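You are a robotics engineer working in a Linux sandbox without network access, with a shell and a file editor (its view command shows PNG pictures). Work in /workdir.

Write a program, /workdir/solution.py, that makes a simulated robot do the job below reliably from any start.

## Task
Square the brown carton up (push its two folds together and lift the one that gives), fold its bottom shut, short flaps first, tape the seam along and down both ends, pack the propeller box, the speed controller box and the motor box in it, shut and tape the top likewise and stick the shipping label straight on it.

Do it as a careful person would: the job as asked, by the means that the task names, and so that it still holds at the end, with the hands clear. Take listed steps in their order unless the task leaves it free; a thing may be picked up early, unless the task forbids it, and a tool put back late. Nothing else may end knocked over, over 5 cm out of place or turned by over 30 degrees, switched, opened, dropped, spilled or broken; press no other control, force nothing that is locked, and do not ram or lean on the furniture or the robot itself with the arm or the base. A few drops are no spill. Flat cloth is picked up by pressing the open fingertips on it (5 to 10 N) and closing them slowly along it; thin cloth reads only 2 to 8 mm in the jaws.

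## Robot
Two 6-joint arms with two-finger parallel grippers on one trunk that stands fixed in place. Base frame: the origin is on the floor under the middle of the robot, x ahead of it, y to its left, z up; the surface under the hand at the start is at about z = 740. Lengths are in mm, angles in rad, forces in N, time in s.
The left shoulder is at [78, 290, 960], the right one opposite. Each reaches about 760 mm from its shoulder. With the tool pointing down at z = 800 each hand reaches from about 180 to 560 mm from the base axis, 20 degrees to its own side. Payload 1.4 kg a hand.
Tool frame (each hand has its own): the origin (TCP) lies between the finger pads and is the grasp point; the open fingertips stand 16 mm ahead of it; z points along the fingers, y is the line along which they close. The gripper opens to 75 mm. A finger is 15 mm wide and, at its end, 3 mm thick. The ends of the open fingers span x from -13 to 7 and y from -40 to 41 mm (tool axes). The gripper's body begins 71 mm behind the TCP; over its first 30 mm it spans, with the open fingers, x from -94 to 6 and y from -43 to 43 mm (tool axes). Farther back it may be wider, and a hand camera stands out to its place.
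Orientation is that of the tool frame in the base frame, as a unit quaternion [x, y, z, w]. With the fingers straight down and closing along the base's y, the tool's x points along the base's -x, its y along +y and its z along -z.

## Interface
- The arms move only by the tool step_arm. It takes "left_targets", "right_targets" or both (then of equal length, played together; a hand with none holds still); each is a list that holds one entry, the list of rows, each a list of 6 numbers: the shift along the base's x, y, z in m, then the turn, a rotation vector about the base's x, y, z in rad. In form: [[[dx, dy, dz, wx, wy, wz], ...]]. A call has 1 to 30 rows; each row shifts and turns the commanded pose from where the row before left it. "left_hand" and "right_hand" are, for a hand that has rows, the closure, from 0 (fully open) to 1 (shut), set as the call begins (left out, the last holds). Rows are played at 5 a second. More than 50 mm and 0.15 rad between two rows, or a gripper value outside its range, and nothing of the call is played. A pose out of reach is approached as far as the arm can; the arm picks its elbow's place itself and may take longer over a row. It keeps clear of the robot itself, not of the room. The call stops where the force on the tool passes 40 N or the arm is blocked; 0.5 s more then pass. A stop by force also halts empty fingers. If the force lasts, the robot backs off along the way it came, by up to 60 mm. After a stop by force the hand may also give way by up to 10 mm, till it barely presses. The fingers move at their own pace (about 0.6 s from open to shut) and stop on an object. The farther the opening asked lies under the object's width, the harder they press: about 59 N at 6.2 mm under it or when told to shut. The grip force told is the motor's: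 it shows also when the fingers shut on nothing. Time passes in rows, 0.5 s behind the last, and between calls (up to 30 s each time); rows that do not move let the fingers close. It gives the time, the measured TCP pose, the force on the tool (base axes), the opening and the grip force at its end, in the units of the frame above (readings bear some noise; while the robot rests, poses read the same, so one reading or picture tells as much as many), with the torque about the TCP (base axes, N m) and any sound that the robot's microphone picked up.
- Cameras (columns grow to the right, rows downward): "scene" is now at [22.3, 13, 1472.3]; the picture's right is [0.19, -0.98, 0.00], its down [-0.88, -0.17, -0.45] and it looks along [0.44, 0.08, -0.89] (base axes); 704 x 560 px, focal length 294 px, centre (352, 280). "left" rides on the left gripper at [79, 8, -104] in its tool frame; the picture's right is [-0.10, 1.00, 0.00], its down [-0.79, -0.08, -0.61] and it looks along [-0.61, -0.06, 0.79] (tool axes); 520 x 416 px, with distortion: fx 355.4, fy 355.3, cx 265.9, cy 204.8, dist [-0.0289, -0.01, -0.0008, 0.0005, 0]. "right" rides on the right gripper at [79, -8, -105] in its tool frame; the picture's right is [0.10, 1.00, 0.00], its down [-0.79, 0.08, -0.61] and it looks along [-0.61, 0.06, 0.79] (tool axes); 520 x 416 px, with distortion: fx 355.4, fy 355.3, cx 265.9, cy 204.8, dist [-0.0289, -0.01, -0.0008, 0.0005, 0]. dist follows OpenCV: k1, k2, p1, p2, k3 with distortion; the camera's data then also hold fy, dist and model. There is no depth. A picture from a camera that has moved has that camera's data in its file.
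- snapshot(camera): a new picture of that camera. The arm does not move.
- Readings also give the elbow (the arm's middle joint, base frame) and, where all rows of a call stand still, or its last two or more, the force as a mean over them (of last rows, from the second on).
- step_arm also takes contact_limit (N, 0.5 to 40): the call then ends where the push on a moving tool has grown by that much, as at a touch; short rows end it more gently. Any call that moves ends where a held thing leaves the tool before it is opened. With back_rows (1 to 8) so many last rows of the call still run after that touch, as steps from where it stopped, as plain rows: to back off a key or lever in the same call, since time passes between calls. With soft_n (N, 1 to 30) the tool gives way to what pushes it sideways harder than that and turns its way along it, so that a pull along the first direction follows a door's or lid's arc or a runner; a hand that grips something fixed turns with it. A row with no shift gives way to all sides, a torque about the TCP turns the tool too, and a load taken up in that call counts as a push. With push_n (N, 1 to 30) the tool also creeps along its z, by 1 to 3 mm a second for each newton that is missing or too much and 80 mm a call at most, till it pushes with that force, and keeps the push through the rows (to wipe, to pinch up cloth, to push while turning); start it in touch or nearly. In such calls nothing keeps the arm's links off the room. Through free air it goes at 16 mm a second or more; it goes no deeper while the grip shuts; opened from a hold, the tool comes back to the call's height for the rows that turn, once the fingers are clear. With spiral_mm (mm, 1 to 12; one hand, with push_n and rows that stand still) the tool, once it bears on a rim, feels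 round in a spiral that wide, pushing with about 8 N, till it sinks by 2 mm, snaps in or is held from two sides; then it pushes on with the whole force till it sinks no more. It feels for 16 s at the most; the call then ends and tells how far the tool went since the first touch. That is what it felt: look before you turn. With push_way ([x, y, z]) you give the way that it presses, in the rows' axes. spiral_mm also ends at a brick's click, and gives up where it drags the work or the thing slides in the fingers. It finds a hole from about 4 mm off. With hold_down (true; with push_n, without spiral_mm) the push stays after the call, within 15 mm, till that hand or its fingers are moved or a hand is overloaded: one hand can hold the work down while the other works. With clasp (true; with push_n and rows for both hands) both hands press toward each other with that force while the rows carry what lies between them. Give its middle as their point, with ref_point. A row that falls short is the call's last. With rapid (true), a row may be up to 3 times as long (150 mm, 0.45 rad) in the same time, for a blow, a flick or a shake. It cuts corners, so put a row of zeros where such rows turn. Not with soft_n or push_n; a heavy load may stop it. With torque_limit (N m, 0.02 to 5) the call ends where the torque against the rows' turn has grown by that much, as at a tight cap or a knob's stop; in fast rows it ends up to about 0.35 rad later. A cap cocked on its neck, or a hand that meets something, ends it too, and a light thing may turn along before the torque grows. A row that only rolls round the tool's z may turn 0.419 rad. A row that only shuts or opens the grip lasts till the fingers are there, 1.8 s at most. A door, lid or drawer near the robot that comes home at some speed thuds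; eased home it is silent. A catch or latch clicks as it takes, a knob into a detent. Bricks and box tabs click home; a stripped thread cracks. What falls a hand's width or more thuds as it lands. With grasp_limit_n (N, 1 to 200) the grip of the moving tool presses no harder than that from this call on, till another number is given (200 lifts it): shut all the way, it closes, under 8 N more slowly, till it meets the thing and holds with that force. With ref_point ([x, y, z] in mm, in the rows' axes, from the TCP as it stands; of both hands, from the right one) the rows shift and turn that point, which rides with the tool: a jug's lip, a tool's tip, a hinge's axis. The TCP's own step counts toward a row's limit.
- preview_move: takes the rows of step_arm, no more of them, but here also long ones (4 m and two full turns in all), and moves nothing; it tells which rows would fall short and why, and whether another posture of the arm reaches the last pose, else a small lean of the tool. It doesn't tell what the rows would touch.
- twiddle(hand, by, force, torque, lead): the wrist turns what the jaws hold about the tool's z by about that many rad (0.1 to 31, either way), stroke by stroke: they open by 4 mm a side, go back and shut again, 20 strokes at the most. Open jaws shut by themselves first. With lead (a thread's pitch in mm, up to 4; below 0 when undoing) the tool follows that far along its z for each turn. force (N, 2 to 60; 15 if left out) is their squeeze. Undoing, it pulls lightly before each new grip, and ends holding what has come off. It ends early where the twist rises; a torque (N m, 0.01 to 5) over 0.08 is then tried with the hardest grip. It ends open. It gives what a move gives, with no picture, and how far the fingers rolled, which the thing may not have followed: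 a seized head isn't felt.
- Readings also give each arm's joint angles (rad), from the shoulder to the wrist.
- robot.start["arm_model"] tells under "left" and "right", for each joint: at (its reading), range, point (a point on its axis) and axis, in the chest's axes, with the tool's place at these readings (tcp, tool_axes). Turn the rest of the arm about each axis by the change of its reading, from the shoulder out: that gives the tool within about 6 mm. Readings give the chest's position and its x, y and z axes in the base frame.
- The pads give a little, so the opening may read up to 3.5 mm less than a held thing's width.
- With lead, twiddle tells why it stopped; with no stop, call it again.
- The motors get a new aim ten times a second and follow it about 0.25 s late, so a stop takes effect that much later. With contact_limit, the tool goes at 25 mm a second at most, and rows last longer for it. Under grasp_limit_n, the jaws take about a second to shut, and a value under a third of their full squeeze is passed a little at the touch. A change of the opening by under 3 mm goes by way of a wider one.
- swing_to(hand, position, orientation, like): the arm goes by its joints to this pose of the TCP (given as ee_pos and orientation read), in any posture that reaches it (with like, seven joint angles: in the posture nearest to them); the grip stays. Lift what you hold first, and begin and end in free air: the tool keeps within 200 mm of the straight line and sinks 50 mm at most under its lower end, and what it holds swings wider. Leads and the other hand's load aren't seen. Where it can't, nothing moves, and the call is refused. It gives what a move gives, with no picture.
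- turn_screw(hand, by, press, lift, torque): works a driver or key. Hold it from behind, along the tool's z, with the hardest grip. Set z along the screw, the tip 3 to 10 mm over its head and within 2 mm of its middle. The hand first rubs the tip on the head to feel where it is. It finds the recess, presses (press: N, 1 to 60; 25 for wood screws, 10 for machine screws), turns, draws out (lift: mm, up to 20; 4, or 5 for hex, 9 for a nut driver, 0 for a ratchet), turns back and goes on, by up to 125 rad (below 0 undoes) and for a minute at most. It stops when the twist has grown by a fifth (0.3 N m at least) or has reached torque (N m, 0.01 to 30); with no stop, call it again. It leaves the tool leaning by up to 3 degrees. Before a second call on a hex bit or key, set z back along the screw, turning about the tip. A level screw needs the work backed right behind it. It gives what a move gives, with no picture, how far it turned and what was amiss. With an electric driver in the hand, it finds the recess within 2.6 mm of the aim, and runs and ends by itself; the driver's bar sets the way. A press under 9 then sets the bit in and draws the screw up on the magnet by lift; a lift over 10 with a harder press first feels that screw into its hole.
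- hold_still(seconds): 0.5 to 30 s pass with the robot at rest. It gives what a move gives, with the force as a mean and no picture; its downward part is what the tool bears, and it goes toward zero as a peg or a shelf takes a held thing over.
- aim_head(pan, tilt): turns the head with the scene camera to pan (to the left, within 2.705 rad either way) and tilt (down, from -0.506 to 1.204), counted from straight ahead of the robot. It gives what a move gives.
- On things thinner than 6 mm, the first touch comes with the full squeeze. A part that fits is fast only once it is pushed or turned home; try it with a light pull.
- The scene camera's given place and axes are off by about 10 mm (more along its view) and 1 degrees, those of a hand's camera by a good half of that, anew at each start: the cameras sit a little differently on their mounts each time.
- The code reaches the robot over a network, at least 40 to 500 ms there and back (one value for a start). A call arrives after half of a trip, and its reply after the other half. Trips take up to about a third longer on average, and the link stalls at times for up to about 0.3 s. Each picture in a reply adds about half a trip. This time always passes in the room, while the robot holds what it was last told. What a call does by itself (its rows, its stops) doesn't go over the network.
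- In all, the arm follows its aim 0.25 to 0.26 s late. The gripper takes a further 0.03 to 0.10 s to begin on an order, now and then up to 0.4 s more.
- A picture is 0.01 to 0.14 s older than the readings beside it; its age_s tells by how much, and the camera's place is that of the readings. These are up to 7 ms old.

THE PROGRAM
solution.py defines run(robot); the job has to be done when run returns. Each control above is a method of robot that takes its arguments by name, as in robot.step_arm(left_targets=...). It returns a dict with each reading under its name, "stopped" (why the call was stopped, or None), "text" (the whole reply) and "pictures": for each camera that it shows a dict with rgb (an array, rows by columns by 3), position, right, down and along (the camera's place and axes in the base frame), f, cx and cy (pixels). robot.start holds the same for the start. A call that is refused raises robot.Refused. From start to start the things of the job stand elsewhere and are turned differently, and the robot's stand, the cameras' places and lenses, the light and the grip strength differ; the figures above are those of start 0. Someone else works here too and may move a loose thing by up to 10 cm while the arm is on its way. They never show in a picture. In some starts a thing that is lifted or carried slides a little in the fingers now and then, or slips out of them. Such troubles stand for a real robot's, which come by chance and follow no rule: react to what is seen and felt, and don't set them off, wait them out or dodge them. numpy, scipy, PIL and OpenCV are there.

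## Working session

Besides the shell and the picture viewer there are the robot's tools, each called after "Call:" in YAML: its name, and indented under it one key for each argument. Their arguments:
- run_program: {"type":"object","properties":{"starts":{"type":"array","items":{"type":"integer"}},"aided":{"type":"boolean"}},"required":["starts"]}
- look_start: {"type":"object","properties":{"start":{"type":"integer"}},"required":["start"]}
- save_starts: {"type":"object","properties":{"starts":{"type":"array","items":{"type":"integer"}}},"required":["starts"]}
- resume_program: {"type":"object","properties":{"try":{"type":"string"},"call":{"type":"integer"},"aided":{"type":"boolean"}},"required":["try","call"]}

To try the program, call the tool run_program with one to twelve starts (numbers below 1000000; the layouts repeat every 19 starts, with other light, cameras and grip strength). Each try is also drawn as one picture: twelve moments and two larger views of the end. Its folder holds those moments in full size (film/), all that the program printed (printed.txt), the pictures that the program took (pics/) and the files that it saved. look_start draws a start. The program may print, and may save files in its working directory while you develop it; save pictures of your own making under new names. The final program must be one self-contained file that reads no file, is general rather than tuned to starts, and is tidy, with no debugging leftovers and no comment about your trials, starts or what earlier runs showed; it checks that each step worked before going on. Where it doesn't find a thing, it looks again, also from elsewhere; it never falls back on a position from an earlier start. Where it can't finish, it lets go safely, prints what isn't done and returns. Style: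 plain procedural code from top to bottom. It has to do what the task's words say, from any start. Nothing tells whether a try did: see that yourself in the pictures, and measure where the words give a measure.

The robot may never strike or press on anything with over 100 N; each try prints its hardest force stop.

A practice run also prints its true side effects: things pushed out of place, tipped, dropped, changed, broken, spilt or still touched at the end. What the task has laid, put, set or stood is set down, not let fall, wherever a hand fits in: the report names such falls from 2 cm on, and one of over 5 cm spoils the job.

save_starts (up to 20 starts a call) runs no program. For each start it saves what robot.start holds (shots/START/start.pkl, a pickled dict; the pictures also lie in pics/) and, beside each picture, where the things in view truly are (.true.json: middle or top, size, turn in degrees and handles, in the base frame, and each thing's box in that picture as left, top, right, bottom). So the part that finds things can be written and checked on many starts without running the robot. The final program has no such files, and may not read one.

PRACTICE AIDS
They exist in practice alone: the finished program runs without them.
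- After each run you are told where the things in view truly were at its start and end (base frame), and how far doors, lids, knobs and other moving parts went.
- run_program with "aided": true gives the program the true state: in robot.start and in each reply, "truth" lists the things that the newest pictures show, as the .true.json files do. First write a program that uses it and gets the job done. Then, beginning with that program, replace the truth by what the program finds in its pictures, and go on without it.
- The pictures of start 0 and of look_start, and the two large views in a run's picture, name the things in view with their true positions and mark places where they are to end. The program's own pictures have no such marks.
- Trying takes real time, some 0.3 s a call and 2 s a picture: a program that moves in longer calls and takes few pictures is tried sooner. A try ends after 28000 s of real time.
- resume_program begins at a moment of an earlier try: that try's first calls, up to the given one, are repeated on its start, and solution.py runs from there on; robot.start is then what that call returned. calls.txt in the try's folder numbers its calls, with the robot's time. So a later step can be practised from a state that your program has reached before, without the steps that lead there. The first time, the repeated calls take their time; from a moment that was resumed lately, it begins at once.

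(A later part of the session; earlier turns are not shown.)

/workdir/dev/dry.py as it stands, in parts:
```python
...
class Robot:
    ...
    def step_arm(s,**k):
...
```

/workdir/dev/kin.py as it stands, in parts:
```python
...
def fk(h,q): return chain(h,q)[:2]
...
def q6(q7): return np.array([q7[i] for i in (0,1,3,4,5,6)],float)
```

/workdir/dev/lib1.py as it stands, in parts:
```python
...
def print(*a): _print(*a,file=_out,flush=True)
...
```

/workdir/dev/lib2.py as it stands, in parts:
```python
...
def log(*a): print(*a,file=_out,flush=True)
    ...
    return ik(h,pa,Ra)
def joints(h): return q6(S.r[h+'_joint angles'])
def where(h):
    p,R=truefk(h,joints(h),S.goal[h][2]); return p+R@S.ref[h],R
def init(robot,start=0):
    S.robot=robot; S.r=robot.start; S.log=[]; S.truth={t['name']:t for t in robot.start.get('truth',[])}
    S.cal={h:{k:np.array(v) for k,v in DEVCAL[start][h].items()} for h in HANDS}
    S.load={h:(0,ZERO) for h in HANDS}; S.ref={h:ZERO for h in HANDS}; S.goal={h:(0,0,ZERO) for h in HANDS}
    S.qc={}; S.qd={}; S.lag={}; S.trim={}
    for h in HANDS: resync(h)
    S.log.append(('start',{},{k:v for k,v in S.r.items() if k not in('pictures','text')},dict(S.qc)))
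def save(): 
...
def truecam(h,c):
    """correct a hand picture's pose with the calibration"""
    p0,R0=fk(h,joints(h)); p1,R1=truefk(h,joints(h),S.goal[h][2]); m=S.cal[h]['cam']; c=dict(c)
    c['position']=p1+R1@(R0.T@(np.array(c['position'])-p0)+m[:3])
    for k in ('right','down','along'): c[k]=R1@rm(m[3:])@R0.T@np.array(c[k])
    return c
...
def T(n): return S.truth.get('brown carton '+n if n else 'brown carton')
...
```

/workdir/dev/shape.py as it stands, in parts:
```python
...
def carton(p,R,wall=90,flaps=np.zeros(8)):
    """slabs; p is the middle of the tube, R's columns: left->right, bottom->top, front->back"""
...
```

View /tmp/a.png

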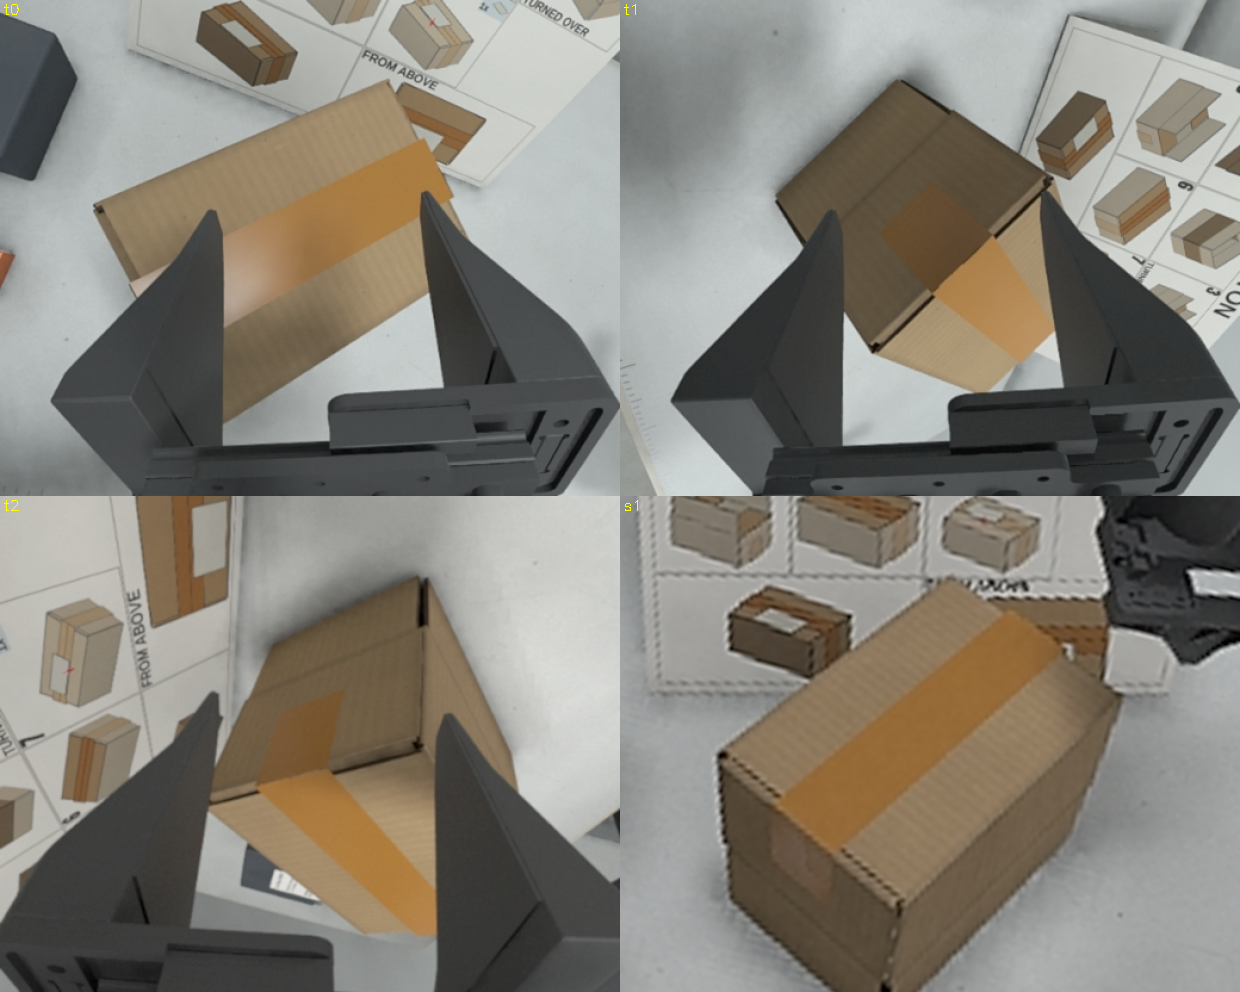

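```bash
cd /workdir; mkdir -p src
cat > src/a_geometry.py <<'E'
"""Sets up, packs, tapes and labels the brown carton with two arms.

The carton is squared lying on its side, stood on its head to have its bottom shut and taped,
turned upright, packed, shut, taped and labelled. Lengths are in mm, forces in N, joint angles
in rad and all other angles in degrees.
"""
from collections import namedtuple
from types import SimpleNamespace

import cv2
import numpy as np
from numpy.linalg import norm
from scipy.optimize import least_squares
from scipy.spatial.transform import Rotation

DEG = np.pi / 180
ZERO = np.zeros(3)
AHEAD, LEFT, UP = np.eye(3)
TABLE = 740.0

# What is known as the job goes on: the robot, its last readings, and where the things are.
world = SimpleNamespace()


class Trouble(Exception):
    """A step did not go as it should."""


# ------------------------------------------------------------------ geometry

def spin(axis, angle):
    """Rotation matrices about a base axis, for angles in rad of any shape."""
    i, j = (axis + 1) % 3, (axis + 2) % 3
    R = np.zeros(np.shape(angle) + (3, 3))
    R[..., axis, axis] = 1
    R[..., i, i] = R[..., j, j] = np.cos(angle)
    R[..., j, i] = np.sin(angle)
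    R[..., i, j] = -R[..., j, i]
    return R


def Rx(angle):
    return spin(0, angle * DEG)


def Ry(angle):
    return spin(1, angle * DEG)


def Rz(angle):
    return spin(2, angle * DEG)


def sin(angle):
    return np.sin(angle * DEG)


def cos(angle):
    return np.cos(angle * DEG)


def wrap(angle, period=360):
    return (angle + period / 2) % period - period / 2


def rotvec(R):
    return Rotation.from_matrix(R).as_rotvec()


def rotmat(w):
    return Rotation.from_rotvec(w).as_matrix()


def apply(R, v):
    return (R @ np.asarray(v, float)[..., None])[..., 0]


def inverse(R):
    return np.swapaxes(R, -1, -2)


def unit(v):
    return v / norm(v, axis=-1, keepdims=True)


def grid(*axes):
    return np.stack(np.meshgrid(*axes, indexing='ij'), -1).reshape(-1, len(axes)).astype(float)


CUBE = grid((0, 1), (0, 1), (0, 1))


def slab(corner, a, b, c):
    """The eight corners of a box, from one corner and its three edges."""
    return np.asarray(corner, float) + CUBE @ np.array([a, b, c], float)


def block(xs, ys, zs):
    return grid(xs, ys, zs)


def disc(centre, radius, zs):
    angles = np.arange(0, 360, 15)
    return np.array([(centre[0] + radius * cos(a), centre[1] + radius * sin(a), z)
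                     for z in zs for a in angles])


def at_place(points, place):
    """Points moved from a thing's own frame to its place (x, y, yaw) on the table."""
    place = np.asarray(place, float)
    return apply(Rz(place[..., 2]), points) + place * [1, 1, 0]


def gaps(spheres, solids):
    """The least distance of each sphere (..., 4) from the boxes (n, 8, 3)."""
    edges = solids[:, [4, 2, 1]] - solids[:, :1]
    axes = unit(edges)
    local = (spheres[..., :3] @ axes.reshape(-1, 3).T).reshape(spheres.shape[:-1] + (-1, 3))
    d = np.abs(local - apply(axes, solids.mean(1))) - norm(edges, axis=2) / 2
    return (norm(np.maximum(d, 0), axis=-1) + np.minimum(d.max(-1), 0)).min(-1) - spheres[..., 3]


def sphere_gap(a, b):
    """The least distance between two sets of spheres."""
    d = norm(a[..., :, None, :3] - b[..., None, :, :3], axis=-1)
    return (d - a[..., :, None, 3] - b[..., None, :, 3]).min((-1, -2))

E
cat > src/b_things.py <<'E'

# ------------------------------------------------------------------ the things

LENGTH, WIDTH, CARD, FLAP = 210.0, 140.0, 3.6, 71.6
HINGE = (48.0, 44.0, 48.0, 44.0)   # half the height of the front, right, back and left wall
FLAT, INVERTED, LYING, UPRIGHT = range(4)   # quarter turns away from the robot

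# wall: the angle between a long and a short wall. flaps: bottom four, then top four; 90 is shut.
Carton = namedtuple('Carton', 'place turns wall flaps')

BOXES = {'propeller box': (140.0, 44.0, 28.0),
         'speed controller box': (78.0, 50.0, 26.0),
         'motor box': (56.0, 56.0, 42.0)}

# The tape gun in its own frame, as it lies on its side with the handle behind.
GUN_HEIGHT = TABLE + 29
GUN_ROLLER = np.array([143.0, -50.0, 0.0])
GUN_GRIP = np.array([-38.0, -16.5, 0.0])
GUN_MASS, GUN_MIDDLE = 0.45, np.array([20.0, 0.0, 0.0])
GUN_RED = [disc((39, 9), 37.5, (23, 24)), block((-152, -23), (-27.5, -5.5), (-14, 16))]
GUN_SOLIDS = np.array([block((-152, -16), (-28, -5), (-29, 16)),
                       block((-16, 94), (-46, 64), (-29, 25)),
                       block((94, 155), (-62, -10), (-29, 25))])
GUN_SPHERES = np.array([(39 + 30 * cos(a), 9 + 30 * sin(a), 0, 30) for a in range(0, 360, 60)]
                       + [(143, -50, z, 14) for z in (-14, 14)]
                       + [(110, -30, z, 18) for z in (-10, 10)]
                       + [(x, -16.5, 0, 17) for x in range(-140, -20, 25)], float)

# The feeder in its own frame, with the label standing out toward the robot.
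FEEDER = block((-59, 59), (-60, 60), (TABLE, TABLE + 75))
LABEL_END = np.array([-83.0, 0.0, TABLE + 75])
LABEL = block((-83, 17), (-30, 30), (TABLE + 75, TABLE + 75.2))

# The leaflet leans back from the middle of its lower edge.
LEAFLET_SLOPE = np.array([0.589, 0.0, 0.808])
LEAFLET = slab((0, -210, TABLE), 328 * LEAFLET_SLOPE, 420 * LEFT, (8.1, 0, -5.9))

# The robot's own base plate and camera post, and the side wall of the room.
FIXTURES = np.array([block((-70, 156), (-403, 403), (875, 893)),
                     block((-60, 20), (-40, 40), (890, 1500)),
                     block((-300, 900), (520, 540), (0, 1600))])
TABLE_TOP = block((150, 1000), (-950, 550), (TABLE - 40, TABLE))[None]


def carton_slabs(carton):
    """The carton's four walls and eight flaps as it rests on the table."""
    side = WIDTH * np.array([0, -cos(carton.wall), sin(carton.wall)])
    corners = np.cumsum([LENGTH / 2 * LEFT - side / 2, -LENGTH * LEFT, side, LENGTH * LEFT, -side], 0)
    slabs = np.zeros((12, 8, 3))
    for k in range(4):
        start, run = corners[k], corners[k + 1] - corners[k]
        along = unit(run)
        out = np.array([0, -along[2], along[1]])
        slabs[k] = slab(start - HINGE[k] * AHEAD, run, 2 * HINGE[k] * AHEAD, CARD * out)
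        for index, end in ((k, -AHEAD), (k + 4, AHEAD)):
            angle = carton.flaps[index]
            face = out * cos(angle) + end * sin(angle)
            slabs[4 + index] = slab(start + 3 * along + HINGE[k] * end + CARD / 2 * (out - face),
                                    run - 6 * along, FLAP * (end * cos(angle) - out * sin(angle)),
                                    CARD * face)
    slabs = slabs @ Ry(90 * carton.turns).T
    slabs[..., 2] += TABLE - slabs[..., 2].min()
    return at_place(slabs, carton.place)


def with_flaps(carton, indices, angle):
    flaps = np.array(carton.flaps, float)
    flaps[list(indices)] = angle
    return carton._replace(flaps=flaps)


def box_solid(name, place):
    length, width, height = world.sizes[name]
    return at_place(block((-length / 2, length / 2), (-width / 2, width / 2),
                          (TABLE, TABLE + height)), place)


def solids_of(name, place):
    if name in BOXES:
        return box_solid(name, place)[None]
    if name == 'tape gun':
        return at_place(GUN_SOLIDS + GUN_HEIGHT * UP, place)
    if name == 'label feeder':
        return at_place(np.array([FEEDER, LABEL]), place)
    return at_place(LEAFLET[None], place)


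def obstacles(*without):
    """Everything that stands on the table, and the fixtures, as boxes."""
    solids = [FIXTURES] + [solids_of(name, place) for name, place in world.places.items()
                           if name not in without]
    if world.carton and 'carton' not in without:
        solids.append(carton_slabs(world.carton))
    return np.concatenate(solids)

E
cat > src/c_arms.py <<'E'

# ------------------------------------------------------------------ the arms

HANDS = ('left', 'right')
OTHER = {'left': 'right', 'right': 'left'}
SIDE = {'left': -1, 'right': 1}
SHOULDER = {hand: np.array([60.0, -300.0 * SIDE[hand], 960.0]) for hand in HANDS}
UPPER_ARM, FOREARM, ELBOW_BEND, WRIST = 264.0, 252.2, 0.2402, 74.0
TOOL = np.array([44.0, 0.0, 166.3])
LOWEST = np.array([-2.583, -1.535, 0.035, -1.535, 0.035, -2.059])
HIGHEST = np.array([3.019, 2.059, 3.054, 1.535, 3.106, 2.059])
STIFFNESS = np.array([80.0, 80.0, 80.0, 10.0, 10.0, 10.0])   # N m per rad
DOWN = np.diag([-1.0, 1.0, -1.0])
TIP = np.array([-0.5, 0.0, 16.0])
HEEL = np.array([-8.0, 0.0, 16.0])   # the corner of the fingertips that does not slip

# The spread of each arm's errors: joint zeros, give under load, camera mount, shoulder mount.
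ARM_ERRORS = np.r_[[1.5 * DEG] * 6, 0, .002, .002, .02, .02, 0,
                   [5] * 3, [.6 * DEG] * 3, [5] * 3, [DEG] * 3]

# A point of the tool is to be at p with the tool turned to R, pushing with force.
Goal = namedtuple('Goal', 'p R point jaws force', defaults=(ZERO, 0.0, ZERO))
Cargo = namedtuple('Cargo', 'name width mass middle spheres')
NOTHING = Cargo(None, 0.0, 0.0, ZERO, np.zeros((0, 4)))


def tool(yaw, pitch=0, lean=0, roll=0):
    """Fingers down, then pitched to point toward yaw and leant to point to the left of it."""
    return Rz(yaw) @ Ry(-pitch) @ Rx(lean) @ Rz(roll) @ DOWN


def shifted(goal, by=ZERO, **changes):
    return goal._replace(p=goal.p + by, **changes)


def backed(goal, distance, **changes):
    return shifted(goal, -distance * goal.R[:, 2], force=ZERO, **changes)


def chain(hand, q):
    """The tool's pose, and a point on each joint's axis with that axis, for joints (..., 6)."""
    s = SIDE[hand]
    base = spin(2, s * q[..., 0])
    link = [(base @ spin(1, a))[..., 2] for a in (q[..., 1], q[..., 1] + q[..., 2] - ELBOW_BEND)]
    wrist = base @ spin(1, q[..., 1:4].sum(-1))
    R = wrist @ spin(0, s * (q[..., 4] - np.pi / 2)) @ spin(2, s * q[..., 5])
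    none = 0 * link[0]
    points = np.cumsum(np.stack([none + SHOULDER[hand], 20 * base[..., 0], UPPER_ARM * link[0],
                                 FOREARM * link[1], WRIST * wrist[..., 2], none], -2), -2)
    axes = np.stack([none + s * UP] + [base[..., 1]] * 3 + [s * wrist[..., 0], s * R[..., 2]], -2)
    return points[..., 5, :] + R @ TOOL, R, points, axes


def inverse_chain(hand, p, R):
    """The joints for a pose of the tool, and how far they are from their limits."""
    s = SIDE[hand]
    w = p - R @ TOOL - SHOULDER[hand]
    azimuth = np.arctan2(w[..., 1], w[..., 0])
    M = spin(2, -azimuth) @ R
    pitch = (np.arctan2(M[..., 0, 2], M[..., 2, 2]) + 0.6) % (2 * np.pi) - 0.6
    out = np.hypot(w[..., 0], w[..., 1]) - 20 - WRIST * np.sin(pitch)
    up = w[..., 2] - WRIST * np.cos(pitch)
    span = np.hypot(out, up)
    elbow = np.arccos(np.clip((span ** 2 - UPPER_ARM ** 2 - FOREARM ** 2)
                              / (2 * UPPER_ARM * FOREARM), -1, 1))
    lift = np.arctan2(out, up) - np.arctan2(FOREARM * np.sin(elbow),
                                            UPPER_ARM + FOREARM * np.cos(elbow))
    q = np.stack([s * azimuth, lift, elbow + ELBOW_BEND, pitch - lift - elbow - ELBOW_BEND,
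                  np.pi / 2 - s * np.arcsin(np.clip(M[..., 1, 2], -1, 1)),
                  s * np.arctan2(M[..., 1, 0], M[..., 1, 1])], -1)
    margin = np.minimum(q - LOWEST, HIGHEST - q).min(-1)
    return q, np.minimum(margin, (UPPER_ARM + FOREARM - span) / 150)


def torques(links, where, force):
    """The joint torques (N m) of a force that acts at a place."""
    points, axes = links[2:]
    moments = np.cross(where[..., None, :] - points, np.asarray(force)[..., None, :])
    return (moments * axes).sum(-1) / 1000


def outer_torques(hand, links, point, force):
    """The joint torques that carry the cargo and push with a force at a point of the tool."""
    p, R = links[:2]
    cargo = world.arms[hand].cargo
    return (torques(links, p + R @ cargo.middle, 9.81 * cargo.mass * UP)
            + torques(links, p + apply(R, point), force))


def weight_torques(links):
    """The joint torques that carry the arm itself."""
    p, R, points, axes = links
    middles = [points[..., i:i + 2, :].mean(-2) for i in (1, 2, 3, 4)]
    middles.append(points[..., 5, :] + 70 * R[..., 2])
    return sum(torques(links, middle, 9.81 * mass * UP) * (np.arange(6) < i + 2)
               for i, (middle, mass) in enumerate(zip(middles, (1.24, .85, .46, .35, .75))))


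def true_pose(hand, q, load, errors):
    """Where the tool truly is when the joints read q and bear the torques load."""
    p, R = chain(hand, q + errors[:6] - errors[6:12] * load)[:2]
    tilt = rotmat(errors[21:24])
    return apply(tilt, p - SHOULDER[hand]) + SHOULDER[hand] + errors[18:21], tilt @ R


def tool_pose(hand, q, point=ZERO, force=ZERO):
    links = chain(hand, q)
    load = weight_torques(links) + outer_torques(hand, links, point, force)
    return true_pose(hand, q, load, world.arms[hand].errors)


def solve(hand, goal):
    """The joint readings at which the tool truly meets a goal, and their margin."""
    p = aim_p = goal.p - apply(goal.R, goal.point)
    aim_R = goal.R
    for _ in range(2):
        q = inverse_chain(hand, aim_p, aim_R)[0]
        got_p, got_R = tool_pose(hand, q, goal.point, goal.force)
        aim_p, aim_R = aim_p + p - got_p, goal.R @ inverse(got_R) @ aim_R
    return inverse_chain(hand, aim_p, aim_R)


def hand_spheres(hand, jaws):
    """The gripper with its camera as spheres in the tool's frame, the fingertips first."""
    finger = [(-.5, 2, 10, 7), (-5, 4, -8, 11), (-10, 7, -28, 17), (-18, 12, -50, 22),
              (-65, 12, -64, 20)]
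    camera = -8 * SIDE[hand]
    return np.array([(x, s * (y + jaws / 2), z, r) for x, y, z, r in finger for s in (1, -1)]
                    + [(x, y, -82, 26) for x in (-18, -70) for y in (-21, 21)]
                    + [(-44, 0, z, 32) for z in (-110, -140, -170)]
                    + [(x, camera, -126, 8) for x in (0, 20, 40, 60)] + [(86, camera, -113, 19)])


def arm_spheres(hand, q, jaws, cargo=NOTHING):
    """The whole arm as spheres (..., n, 4): gripper, cargo, wrist, forearm and upper arm."""
    p, R, points, axes = chain(hand, q + world.arms[hand].errors[:6])
    points, axes = np.moveaxis(points, -2, 0), np.moveaxis(axes, -2, 0)
    carried = np.vstack([hand_spheres(hand, jaws), cargo.spheres])
    along = (points[3] - points[2]) / FOREARM
    knee = points[2] + 60 * (along * np.sin(ELBOW_BEND) + np.cross(along, axes[2]) * np.cos(ELBOW_BEND))
    rods = [(points[4], points[4] - 65 * SIDE[hand] * axes[4], 3, 36),
            (points[3] - 15 * axes[3], points[3] + 15 * axes[3], 2, 38), (points[3], knee, 7, 40),
            (points[2] - 25 * axes[2], points[2] + 25 * axes[2], 2, 42), (points[2], points[1], 6, 42)]
    centres = np.concatenate([p[..., None, :] + carried[:, :3] @ inverse(R)]
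                             + [np.linspace(a, b, n, axis=-2) for a, b, n, r in rods], -2)
    radii = np.concatenate([carried[:, 3]] + [[r] * n for a, b, n, r in rods])
    return np.concatenate([centres, np.broadcast_to(radii[:, None], centres.shape[:-1] + (1,))], -1)


def clearance(spheres, solids):
    """How far an arm is from the boxes and from its own upper arm."""
    return np.minimum(gaps(spheres[..., :-2, :], solids).min(-1),
                      sphere_gap(spheres[..., :-20, :], spheres[..., -6:, :]) - 10)

E
cat > src/d_motion.py <<'E'

# ------------------------------------------------------------------ moving

def readings(hand):
    return np.array(world.reply[hand + '_joint angles'], float)[[0, 1, 3, 4, 5, 6]]


def opening(hand):
    return world.reply[hand + '_width']


def measured(hand):
    """The hand's last goal, moved to where the hand has really got to."""
    goal = world.arms[hand].goal
    p, R = tool_pose(hand, readings(hand), goal.point, goal.force)
    return goal._replace(p=p + R @ goal.point, R=R)


def adopt(hand):
    """Start afresh from where the hand is, as the robot does after a stop."""
    arm = world.arms[hand]
    arm.sent = arm.wanted = readings(hand)
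    arm.drift, arm.trim = np.zeros(6), np.zeros(6)
    arm.goal = arm.goal._replace(force=ZERO)
    arm.goal = measured(hand)


def spheres_now(hand):
    arm = world.arms[hand]
    return arm_spheres(hand, readings(hand), opening(hand), arm.cargo)


def motor_aims(hand, path, point, forces):
    """Aims for the soft joints that make up for their friction, the cargo and the wanted push."""
    arm = world.arms[hand]
    aims = path + arm.trim + outer_torques(hand, chain(hand, path), point, forces) / STIFFNESS
    for aim, q in zip(aims, path):
        arm.drift = np.clip(arm.drift + (q - arm.wanted) / (0.25 * DEG), -1, 1)
        arm.wanted = q
        aim += arm.friction * arm.drift
    return np.clip(aims, LOWEST + 0.01, HIGHEST - 0.01)


def resample(path, counts):
    """Divide each step of a path into so many parts."""
    return np.vstack([path[:1]] + [np.linspace(a, b, n + 1)[1:]
                                   for a, b, n in zip(path, path[1:], counts)])


def rows_of(hand, path):
    p, R = chain(hand, path)[:2]
    return np.c_[np.diff(p, axis=0) / 1000, rotvec(R[1:] @ inverse(R[:-1]))]


def rows_needed(hand, path, step, turn):
    rows = rows_of(hand, path)
    return np.maximum(norm(rows[:, :3], axis=1) * 1000 / step, norm(rows[:, 3:], axis=1) / turn)


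def play(paths, goals, rest):
    """Run the arms together through joints and forces (n, 9), to end at their goals."""
    count = max(len(path) for path in paths.values()) + rest
    aims, grips = {}, {}
    for hand, path in paths.items():
        arm = world.arms[hand]
        path = path[np.minimum(np.arange(count), len(path) - 1)]
        aims[hand] = np.vstack([arm.sent, motor_aims(hand, path[:, :6], goals[hand].point, path[:, 6:])])
        if goals[hand].jaws != arm.goal.jaws:
            grips[hand + '_hand'] = float(np.clip(1 - goals[hand].jaws / 75, 0, 1))
        arm.goal = goals[hand]
    parts = np.max([rows_needed(hand, aims[hand], 45, 0.135) for hand in aims], 0).astype(int) + 1
    aims = {hand: resample(aims[hand], parts) for hand in aims}
    for first in range(0, parts.sum(), 30):
        targets = {}
        for hand, path in aims.items():
            targets[hand + '_targets'] = [rows_of(hand, path[first:first + 31]).tolist()]
            world.arms[hand].sent = path[first:first + 31][-1]
        world.reply = world.robot.step_arm(**targets, **grips)
        world.heard += (world.reply.get('heard') or '').split(', ')
        grips = {}
        if world.reply['stopped']:
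            for hand in HANDS:
                adopt(hand)
            raise Trouble(world.reply['stopped'])
        for hand in aims:
            if any(key.startswith(hand + ' hand out of reach') for key in world.reply):
                adopt(hand)
                raise Trouble('the %s hand could not follow its way' % hand)


def move(step=10, turn=6, rest=1, **ways):
    """Move the hands in straight lines, side by side, through a goal or a list of goals each."""
    ways = {hand: way if isinstance(way, list) else [way] for hand, way in ways.items()}
    last = {hand: world.arms[hand].goal for hand in ways}
    paths = {hand: [np.r_[world.arms[hand].wanted, last[hand].force]] for hand in ways}
    for k in range(max(len(way) for way in ways.values())):
        legs, count = {}, 1
        for hand, way in ways.items():
            a, b = last[hand], way[min(k, len(way) - 1)]
            a, w = shifted(a, a.R @ (b.point - a.point)), rotvec(b.R @ a.R.T)
            count = max(count, norm(b.p - a.p) / step, norm(w) / (turn * DEG), norm(b.force - a.force) / 2)
            legs[hand], last[hand] = (a, b, w), b
        t = np.linspace(0, 1, int(np.ceil(count)) + 1)[1:, None]
        for hand, (a, b, w) in legs.items():
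            line = b._replace(p=a.p + t * (b.p - a.p), R=rotmat(t * w) @ a.R,
                              force=a.force + t * (b.force - a.force))
            q, margin = solve(hand, line)
            if margin.min() < -0.04:
                raise Trouble('the %s hand cannot reach there' % hand)
            paths[hand] += list(np.c_[q, line.force])
    paths = {hand: np.array(path) for hand, path in paths.items()}
    swing = np.max([np.abs(np.diff(path[:, :6], axis=0)).max(1) for path in paths.values()], 0)
    parts = (swing / (1.3 * turn * DEG)).astype(int) + 1
    play({hand: resample(path, parts)[1:] for hand, path in paths.items()}, last, rest)


def settle(*hands, within=2.0):
    """Trim the aims of hands that are free until they are truly at their goals."""
    for _ in range(4):
        off = [hand for hand in hands if norm(measured(hand).p - world.arms[hand].goal.p) > within]
        if not off:
            return
        for hand in off:
            arm = world.arms[hand]
            error = arm.wanted - readings(hand)
            error *= np.abs(error) > np.array([.08, .08, .08, .15, .15, .3]) * DEG
            arm.trim = arm.trim + np.where(error * arm.drift > 0.9 * np.abs(error), 1, 0.4) * error
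            arm.drift = np.where(error, np.sign(error), arm.drift)
        move(rest=2, **{hand: world.arms[hand].goal for hand in off})


def grip(hand, jaws):
    move(rest=4, **{hand: world.arms[hand].goal._replace(jaws=jaws)})


def free_way(hand, start, end, jaws, other, solids):
    """Joints from start to end that keep clear of the boxes and of the other arm's spheres."""
    def room(q):
        spheres = arm_spheres(hand, q, jaws, world.arms[hand].cargo)
        return np.minimum(clearance(spheres, solids), sphere_gap(spheres, other) - 20)

    def line(*stops):
        stops = np.array(stops)
        return resample(stops, (np.abs(np.diff(stops, axis=0)).max(1) / 0.06).astype(int) + 1)

    def is_free(path):
        need = 30
        for q, there in ((start, room_at_ends[0]), (end, room_at_ends[1])):
            need = np.minimum(need, there - 3 + 25 * np.abs(path - q).max(1))
        return (room(path) >= need).all()

    room_at_ends = room(np.array([start, end]))
    if is_free(line(start, end)):
        return line(start, end)
    random = np.random.default_rng(0)
    raised = np.array([0, -0.15, -0.15, 0.15, 0, 0])
    for spread in (0.5, 1, 1.5, 2, 3, 4):
        vias = np.array([start, end]) + spread * (raised + random.normal(0, 0.15, (120, 2, 6)))
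        vias += random.uniform(0, 0.5, (120, 2, 1)) * np.array([end - start, start - end])
        vias = np.clip(vias, LOWEST + 0.1, HIGHEST - 0.1)
        paths = [line(start, *via, end) for via in vias[room(vias).min(1) > 25]]
        for path in sorted(paths, key=len)[:40]:
            if is_free(path):
                return path
    raise Trouble('the %s arm has no free way' % hand)


def travel(rest=2, **goals):
    """Bring the hands through free air to their goals, together where that is safe."""
    solids = np.concatenate([obstacles(), TABLE_TOP])
    ends, jaws, paths = {}, {}, {}
    for hand, goal in goals.items():
        ends[hand], margin = solve(hand, goal)
        if margin < 0:
            raise Trouble('the %s hand cannot reach there' % hand)
        jaws[hand] = max(goal.jaws, opening(hand))

    def spheres(hand, q):
        return arm_spheres(hand, q, jaws[hand], world.arms[hand].cargo)

    def follow(paths):
        for hand, path in paths.items():
            arm = world.arms[hand]
            arm.trim = np.zeros(6)
            pace = 0.7 if arm.cargo.name else 1.0
            rows = np.r_[0, np.cumsum(rows_needed(hand, path, 42 * pace, 0.125 * pace) + 1e-6)]
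            t = np.linspace(0, 1, int(rows[-1]) + 3)[1:]
            eased = rows[-1] * np.interp(t, [0, t[0], 1 - t[0], 1], [0, t[0] / 2, 1 - t[0] / 2, 1])
            paths[hand] = np.array([np.interp(eased, rows, joint) for joint in path.T]).T
        count = max(len(path) for path in paths.values())
        return {hand: path[np.minimum(np.arange(count), len(path) - 1)] for hand, path in paths.items()}

    def run(paths):
        play({hand: np.c_[path, np.zeros((len(path), 3))] for hand, path in paths.items()}, goals, rest)

    order = sorted(goals, key=lambda hand: -sphere_gap(spheres(hand, ends[hand]), spheres_now(OTHER[hand])))
    other = spheres_now(OTHER[order[0]])
    for hand in order:
        paths[hand] = free_way(hand, world.arms[hand].wanted, ends[hand], jaws[hand], other, solids)
        other = spheres(hand, ends[hand])
    paths = follow(paths)
    if len(paths) == 2:
        apart = sphere_gap(*[spheres(hand, path) for hand, path in paths.items()])
        if apart.min() < min(50, apart[0] - 3, apart[-1] - 3):
            for hand in order:
                run({hand: paths[hand]})
            return
    run(paths)


def rest_goal(hand, azimuth=15, jaws=75.0):
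    """A pose near the hand's own shoulder that leaves the head a free view of the table."""
    yaw = -SIDE[hand] * azimuth
    return Goal(SHOULDER[hand] + Rz(yaw) @ [270, 0, 40], tool(yaw, 15), jaws=jaws)


def rest(*hands):
    goals = {hand: rest_goal(hand, 5 if hand == 'left' else 30, world.arms[hand].goal.jaws)
             for hand in hands or HANDS}
    goals = {hand: goal for hand, goal in goals.items() if norm(goal.p - world.arms[hand].goal.p) > 1}
    if goals:
        travel(**goals)


def start_arms(robot):
    world.robot, world.reply, world.heard, world.arms = robot, robot.start, [], {}
    for hand in HANDS:
        p, R = chain(hand, readings(hand))[:2]
        camera = robot.start['pictures'][hand]
        axes = np.array([camera[key] for key in ('right', 'down', 'along')], float).T
        world.arms[hand] = SimpleNamespace(
            errors=np.zeros(24), cargo=NOTHING, goal=Goal(p, R, jaws=75.0),
            friction=np.array([.2, 1.0, .9, 1.0, .9, .9]) * DEG,
            mount=(R.T @ (camera['position'] - p), R.T @ axes))
        adopt(hand)

E
python3 - <<'E'
import pickle,numpy as np
L=pickle.load(open('runs/040_start0/log.pkl','rb'))
for e in L:
    if e[2].get('heard'): print(repr(e[2]['heard']))
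L=pickle.load(open('runs/037_start0/log.pkl','rb'))
print([ (k,e[2][k]) for e in L for k in e[2] if 'reach' in k][:3])
st=pickle.load(open('shots/3/start.pkl','rb')); print(st.keys()); print({k:v for k,v in st['pictures']['left'].items() if k!='rgb'}); print({k:v for k,v in st['pictures']['scene'].items() if k!='rgb'})
import sys; sys.path.insert(0,'dev')
from kin import *
np.set_printoptions(precision=2,suppress=True)
for s in range(0,19,3):
    st=pickle.load(open(f'shots/{s}/start.pkl','rb')); o=[]
    for h in SIDE:
        p,R=fk(h,q6(st[h+'_joint angles'])); c=st['pictures'][h]; o+=[R.T@(c['position']-p),R.T@c['along'],np.round(c['f'],1),p-st[h+'_ee_pos']]
    print(*o,st['pictures']['scene']['f'],st['chest position'])
E
```

```text
'rip, rip'
'rip'
'rip'
'rip'
'rip'
'rip'
'rip'
'rip'
'rip'
'rip'
'rip'
'snap'
[('right hand out of reach, approached as far as the arm can', 'row 14 (row 14: the arm would meet the other arm; short by 3.0 mm and 0.0 rad)'), ('right hand out of reach, approached as far as the arm can', 'row 1 (row 1: the arm would meet the other arm; short by 20.0 mm and 0.017 rad)'), ('right hand out of reach, approached as far as the arm can', 'row 1 (row 1: the arm would meet the other arm; short by 22.0 mm and 0.017 rad)')]
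dict_keys(['stopped', 'text', 'time', 'left_ee_pos', 'left_orientation', 'left_ft_force', 'left_moment', 'left_width', 'left_gripper_force', 'left_joint angles', 'left_elbow', 'right_ee_pos', 'right_orientation', 'right_ft_force', 'right_moment', 'right_width', 'right_gripper_force', 'right_joint angles', 'right_elbow', 'chest position', 'chest axes', 'head pan, tilt', 'pictures', 'arm_model'])
{'position': array([ 238.3,  109.2, 1060.4]), 'right': array([ 0.1115,  0.9937, -0.0103]), 'down': array([ 0.7886, -0.0822,  0.6095]), 'along': array([ 0.6048, -0.076 , -0.7927]), 'f': 355.4, 'cx': 265.9, 'cy': 204.8, 'fy': 355.3, 'dist': array([-0.0289, -0.01  , -0.0008,  0.0005,  0.    ]), 'model': 'radial', 'age_s': 0.039}
{'position': array([  36. ,   -2.3, 1471.2]), 'right': array([-0.0291, -0.9996,  0.    ]), 'down': array([-0.8475,  0.0247, -0.5303]), 'along': array([ 0.53  , -0.0154, -0.8478]), 'f': 363.8, 'cx': 352.0, 'cy': 280.0, 'age_s': 0.032}
[  78.71    8.31 -104.85] [-0.61 -0.06  0.79] 355.4 [ 0.15  0.22 -0.12] [  79.11   -7.81 -105.56] [-0.61  0.06  0.79] 355.4 [-0.26  0.19  0.19] 294.1 [0.1, -0.0, 959.9]
[  78.93    8.14 -105.32] [-0.61 -0.06  0.79] 355.4 [0.22 0.42 0.11] [  79.06   -7.79 -105.47] [-0.61  0.06  0.79] 355.4 [0.14 0.12 0.36] 363.8 [0.1, -0.0, 959.9]
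[  79.46    6.98 -105.17] [-0.61 -0.06  0.79] 355.4 [-0.16  0.08  0.37] [  79.13   -7.6  -105.35] [-0.61  0.06  0.79] 355.4 [-0.23 -0.21 -0.03] 324.1 [0.0, 0.0, 959.9]
[  78.5     6.95 -106.13] [-0.61 -0.06  0.79] 355.4 [ 0.31 -0.16  0.03] [  78.7    -7.61 -105.74] [-0.61  0.06  0.79] 355.4 [ 0.11 -0.32  0.21] 263.7 [0.1, -0.0, 960.0]
[  78.78    8.21 -105.48] [-0.61 -0.06  0.79] 355.4 [ 0.12  0.13 -0.19] [  79.08   -7.66 -105.23] [-0.61  0.06  0.79] 355.4 [ 0.16 -0.11  0.36] 277.2 [-0.1, -0.0, 959.8]
[  79.03    7.03 -105.14] [-0.61 -0.06  0.79] 355.4 [0.19 0.35 0.43] [  79.17   -7.83 -105.54] [-0.61  0.06  0.79] 355.4 [ 0.14  0.21 -0.16] 338.9 [-0.0, 0.1, 959.9]
[  78.62    8.31 -105.37] [-0.61 -0.06  0.79] 355.4 [-0.16 -0.29  0.42] [  79.13   -7.64 -105.44] [-0.61  0.06  0.79] 355.4 [0.05 0.4  0.31] 319.1 [-0.1, -0.1, 959.9]
```

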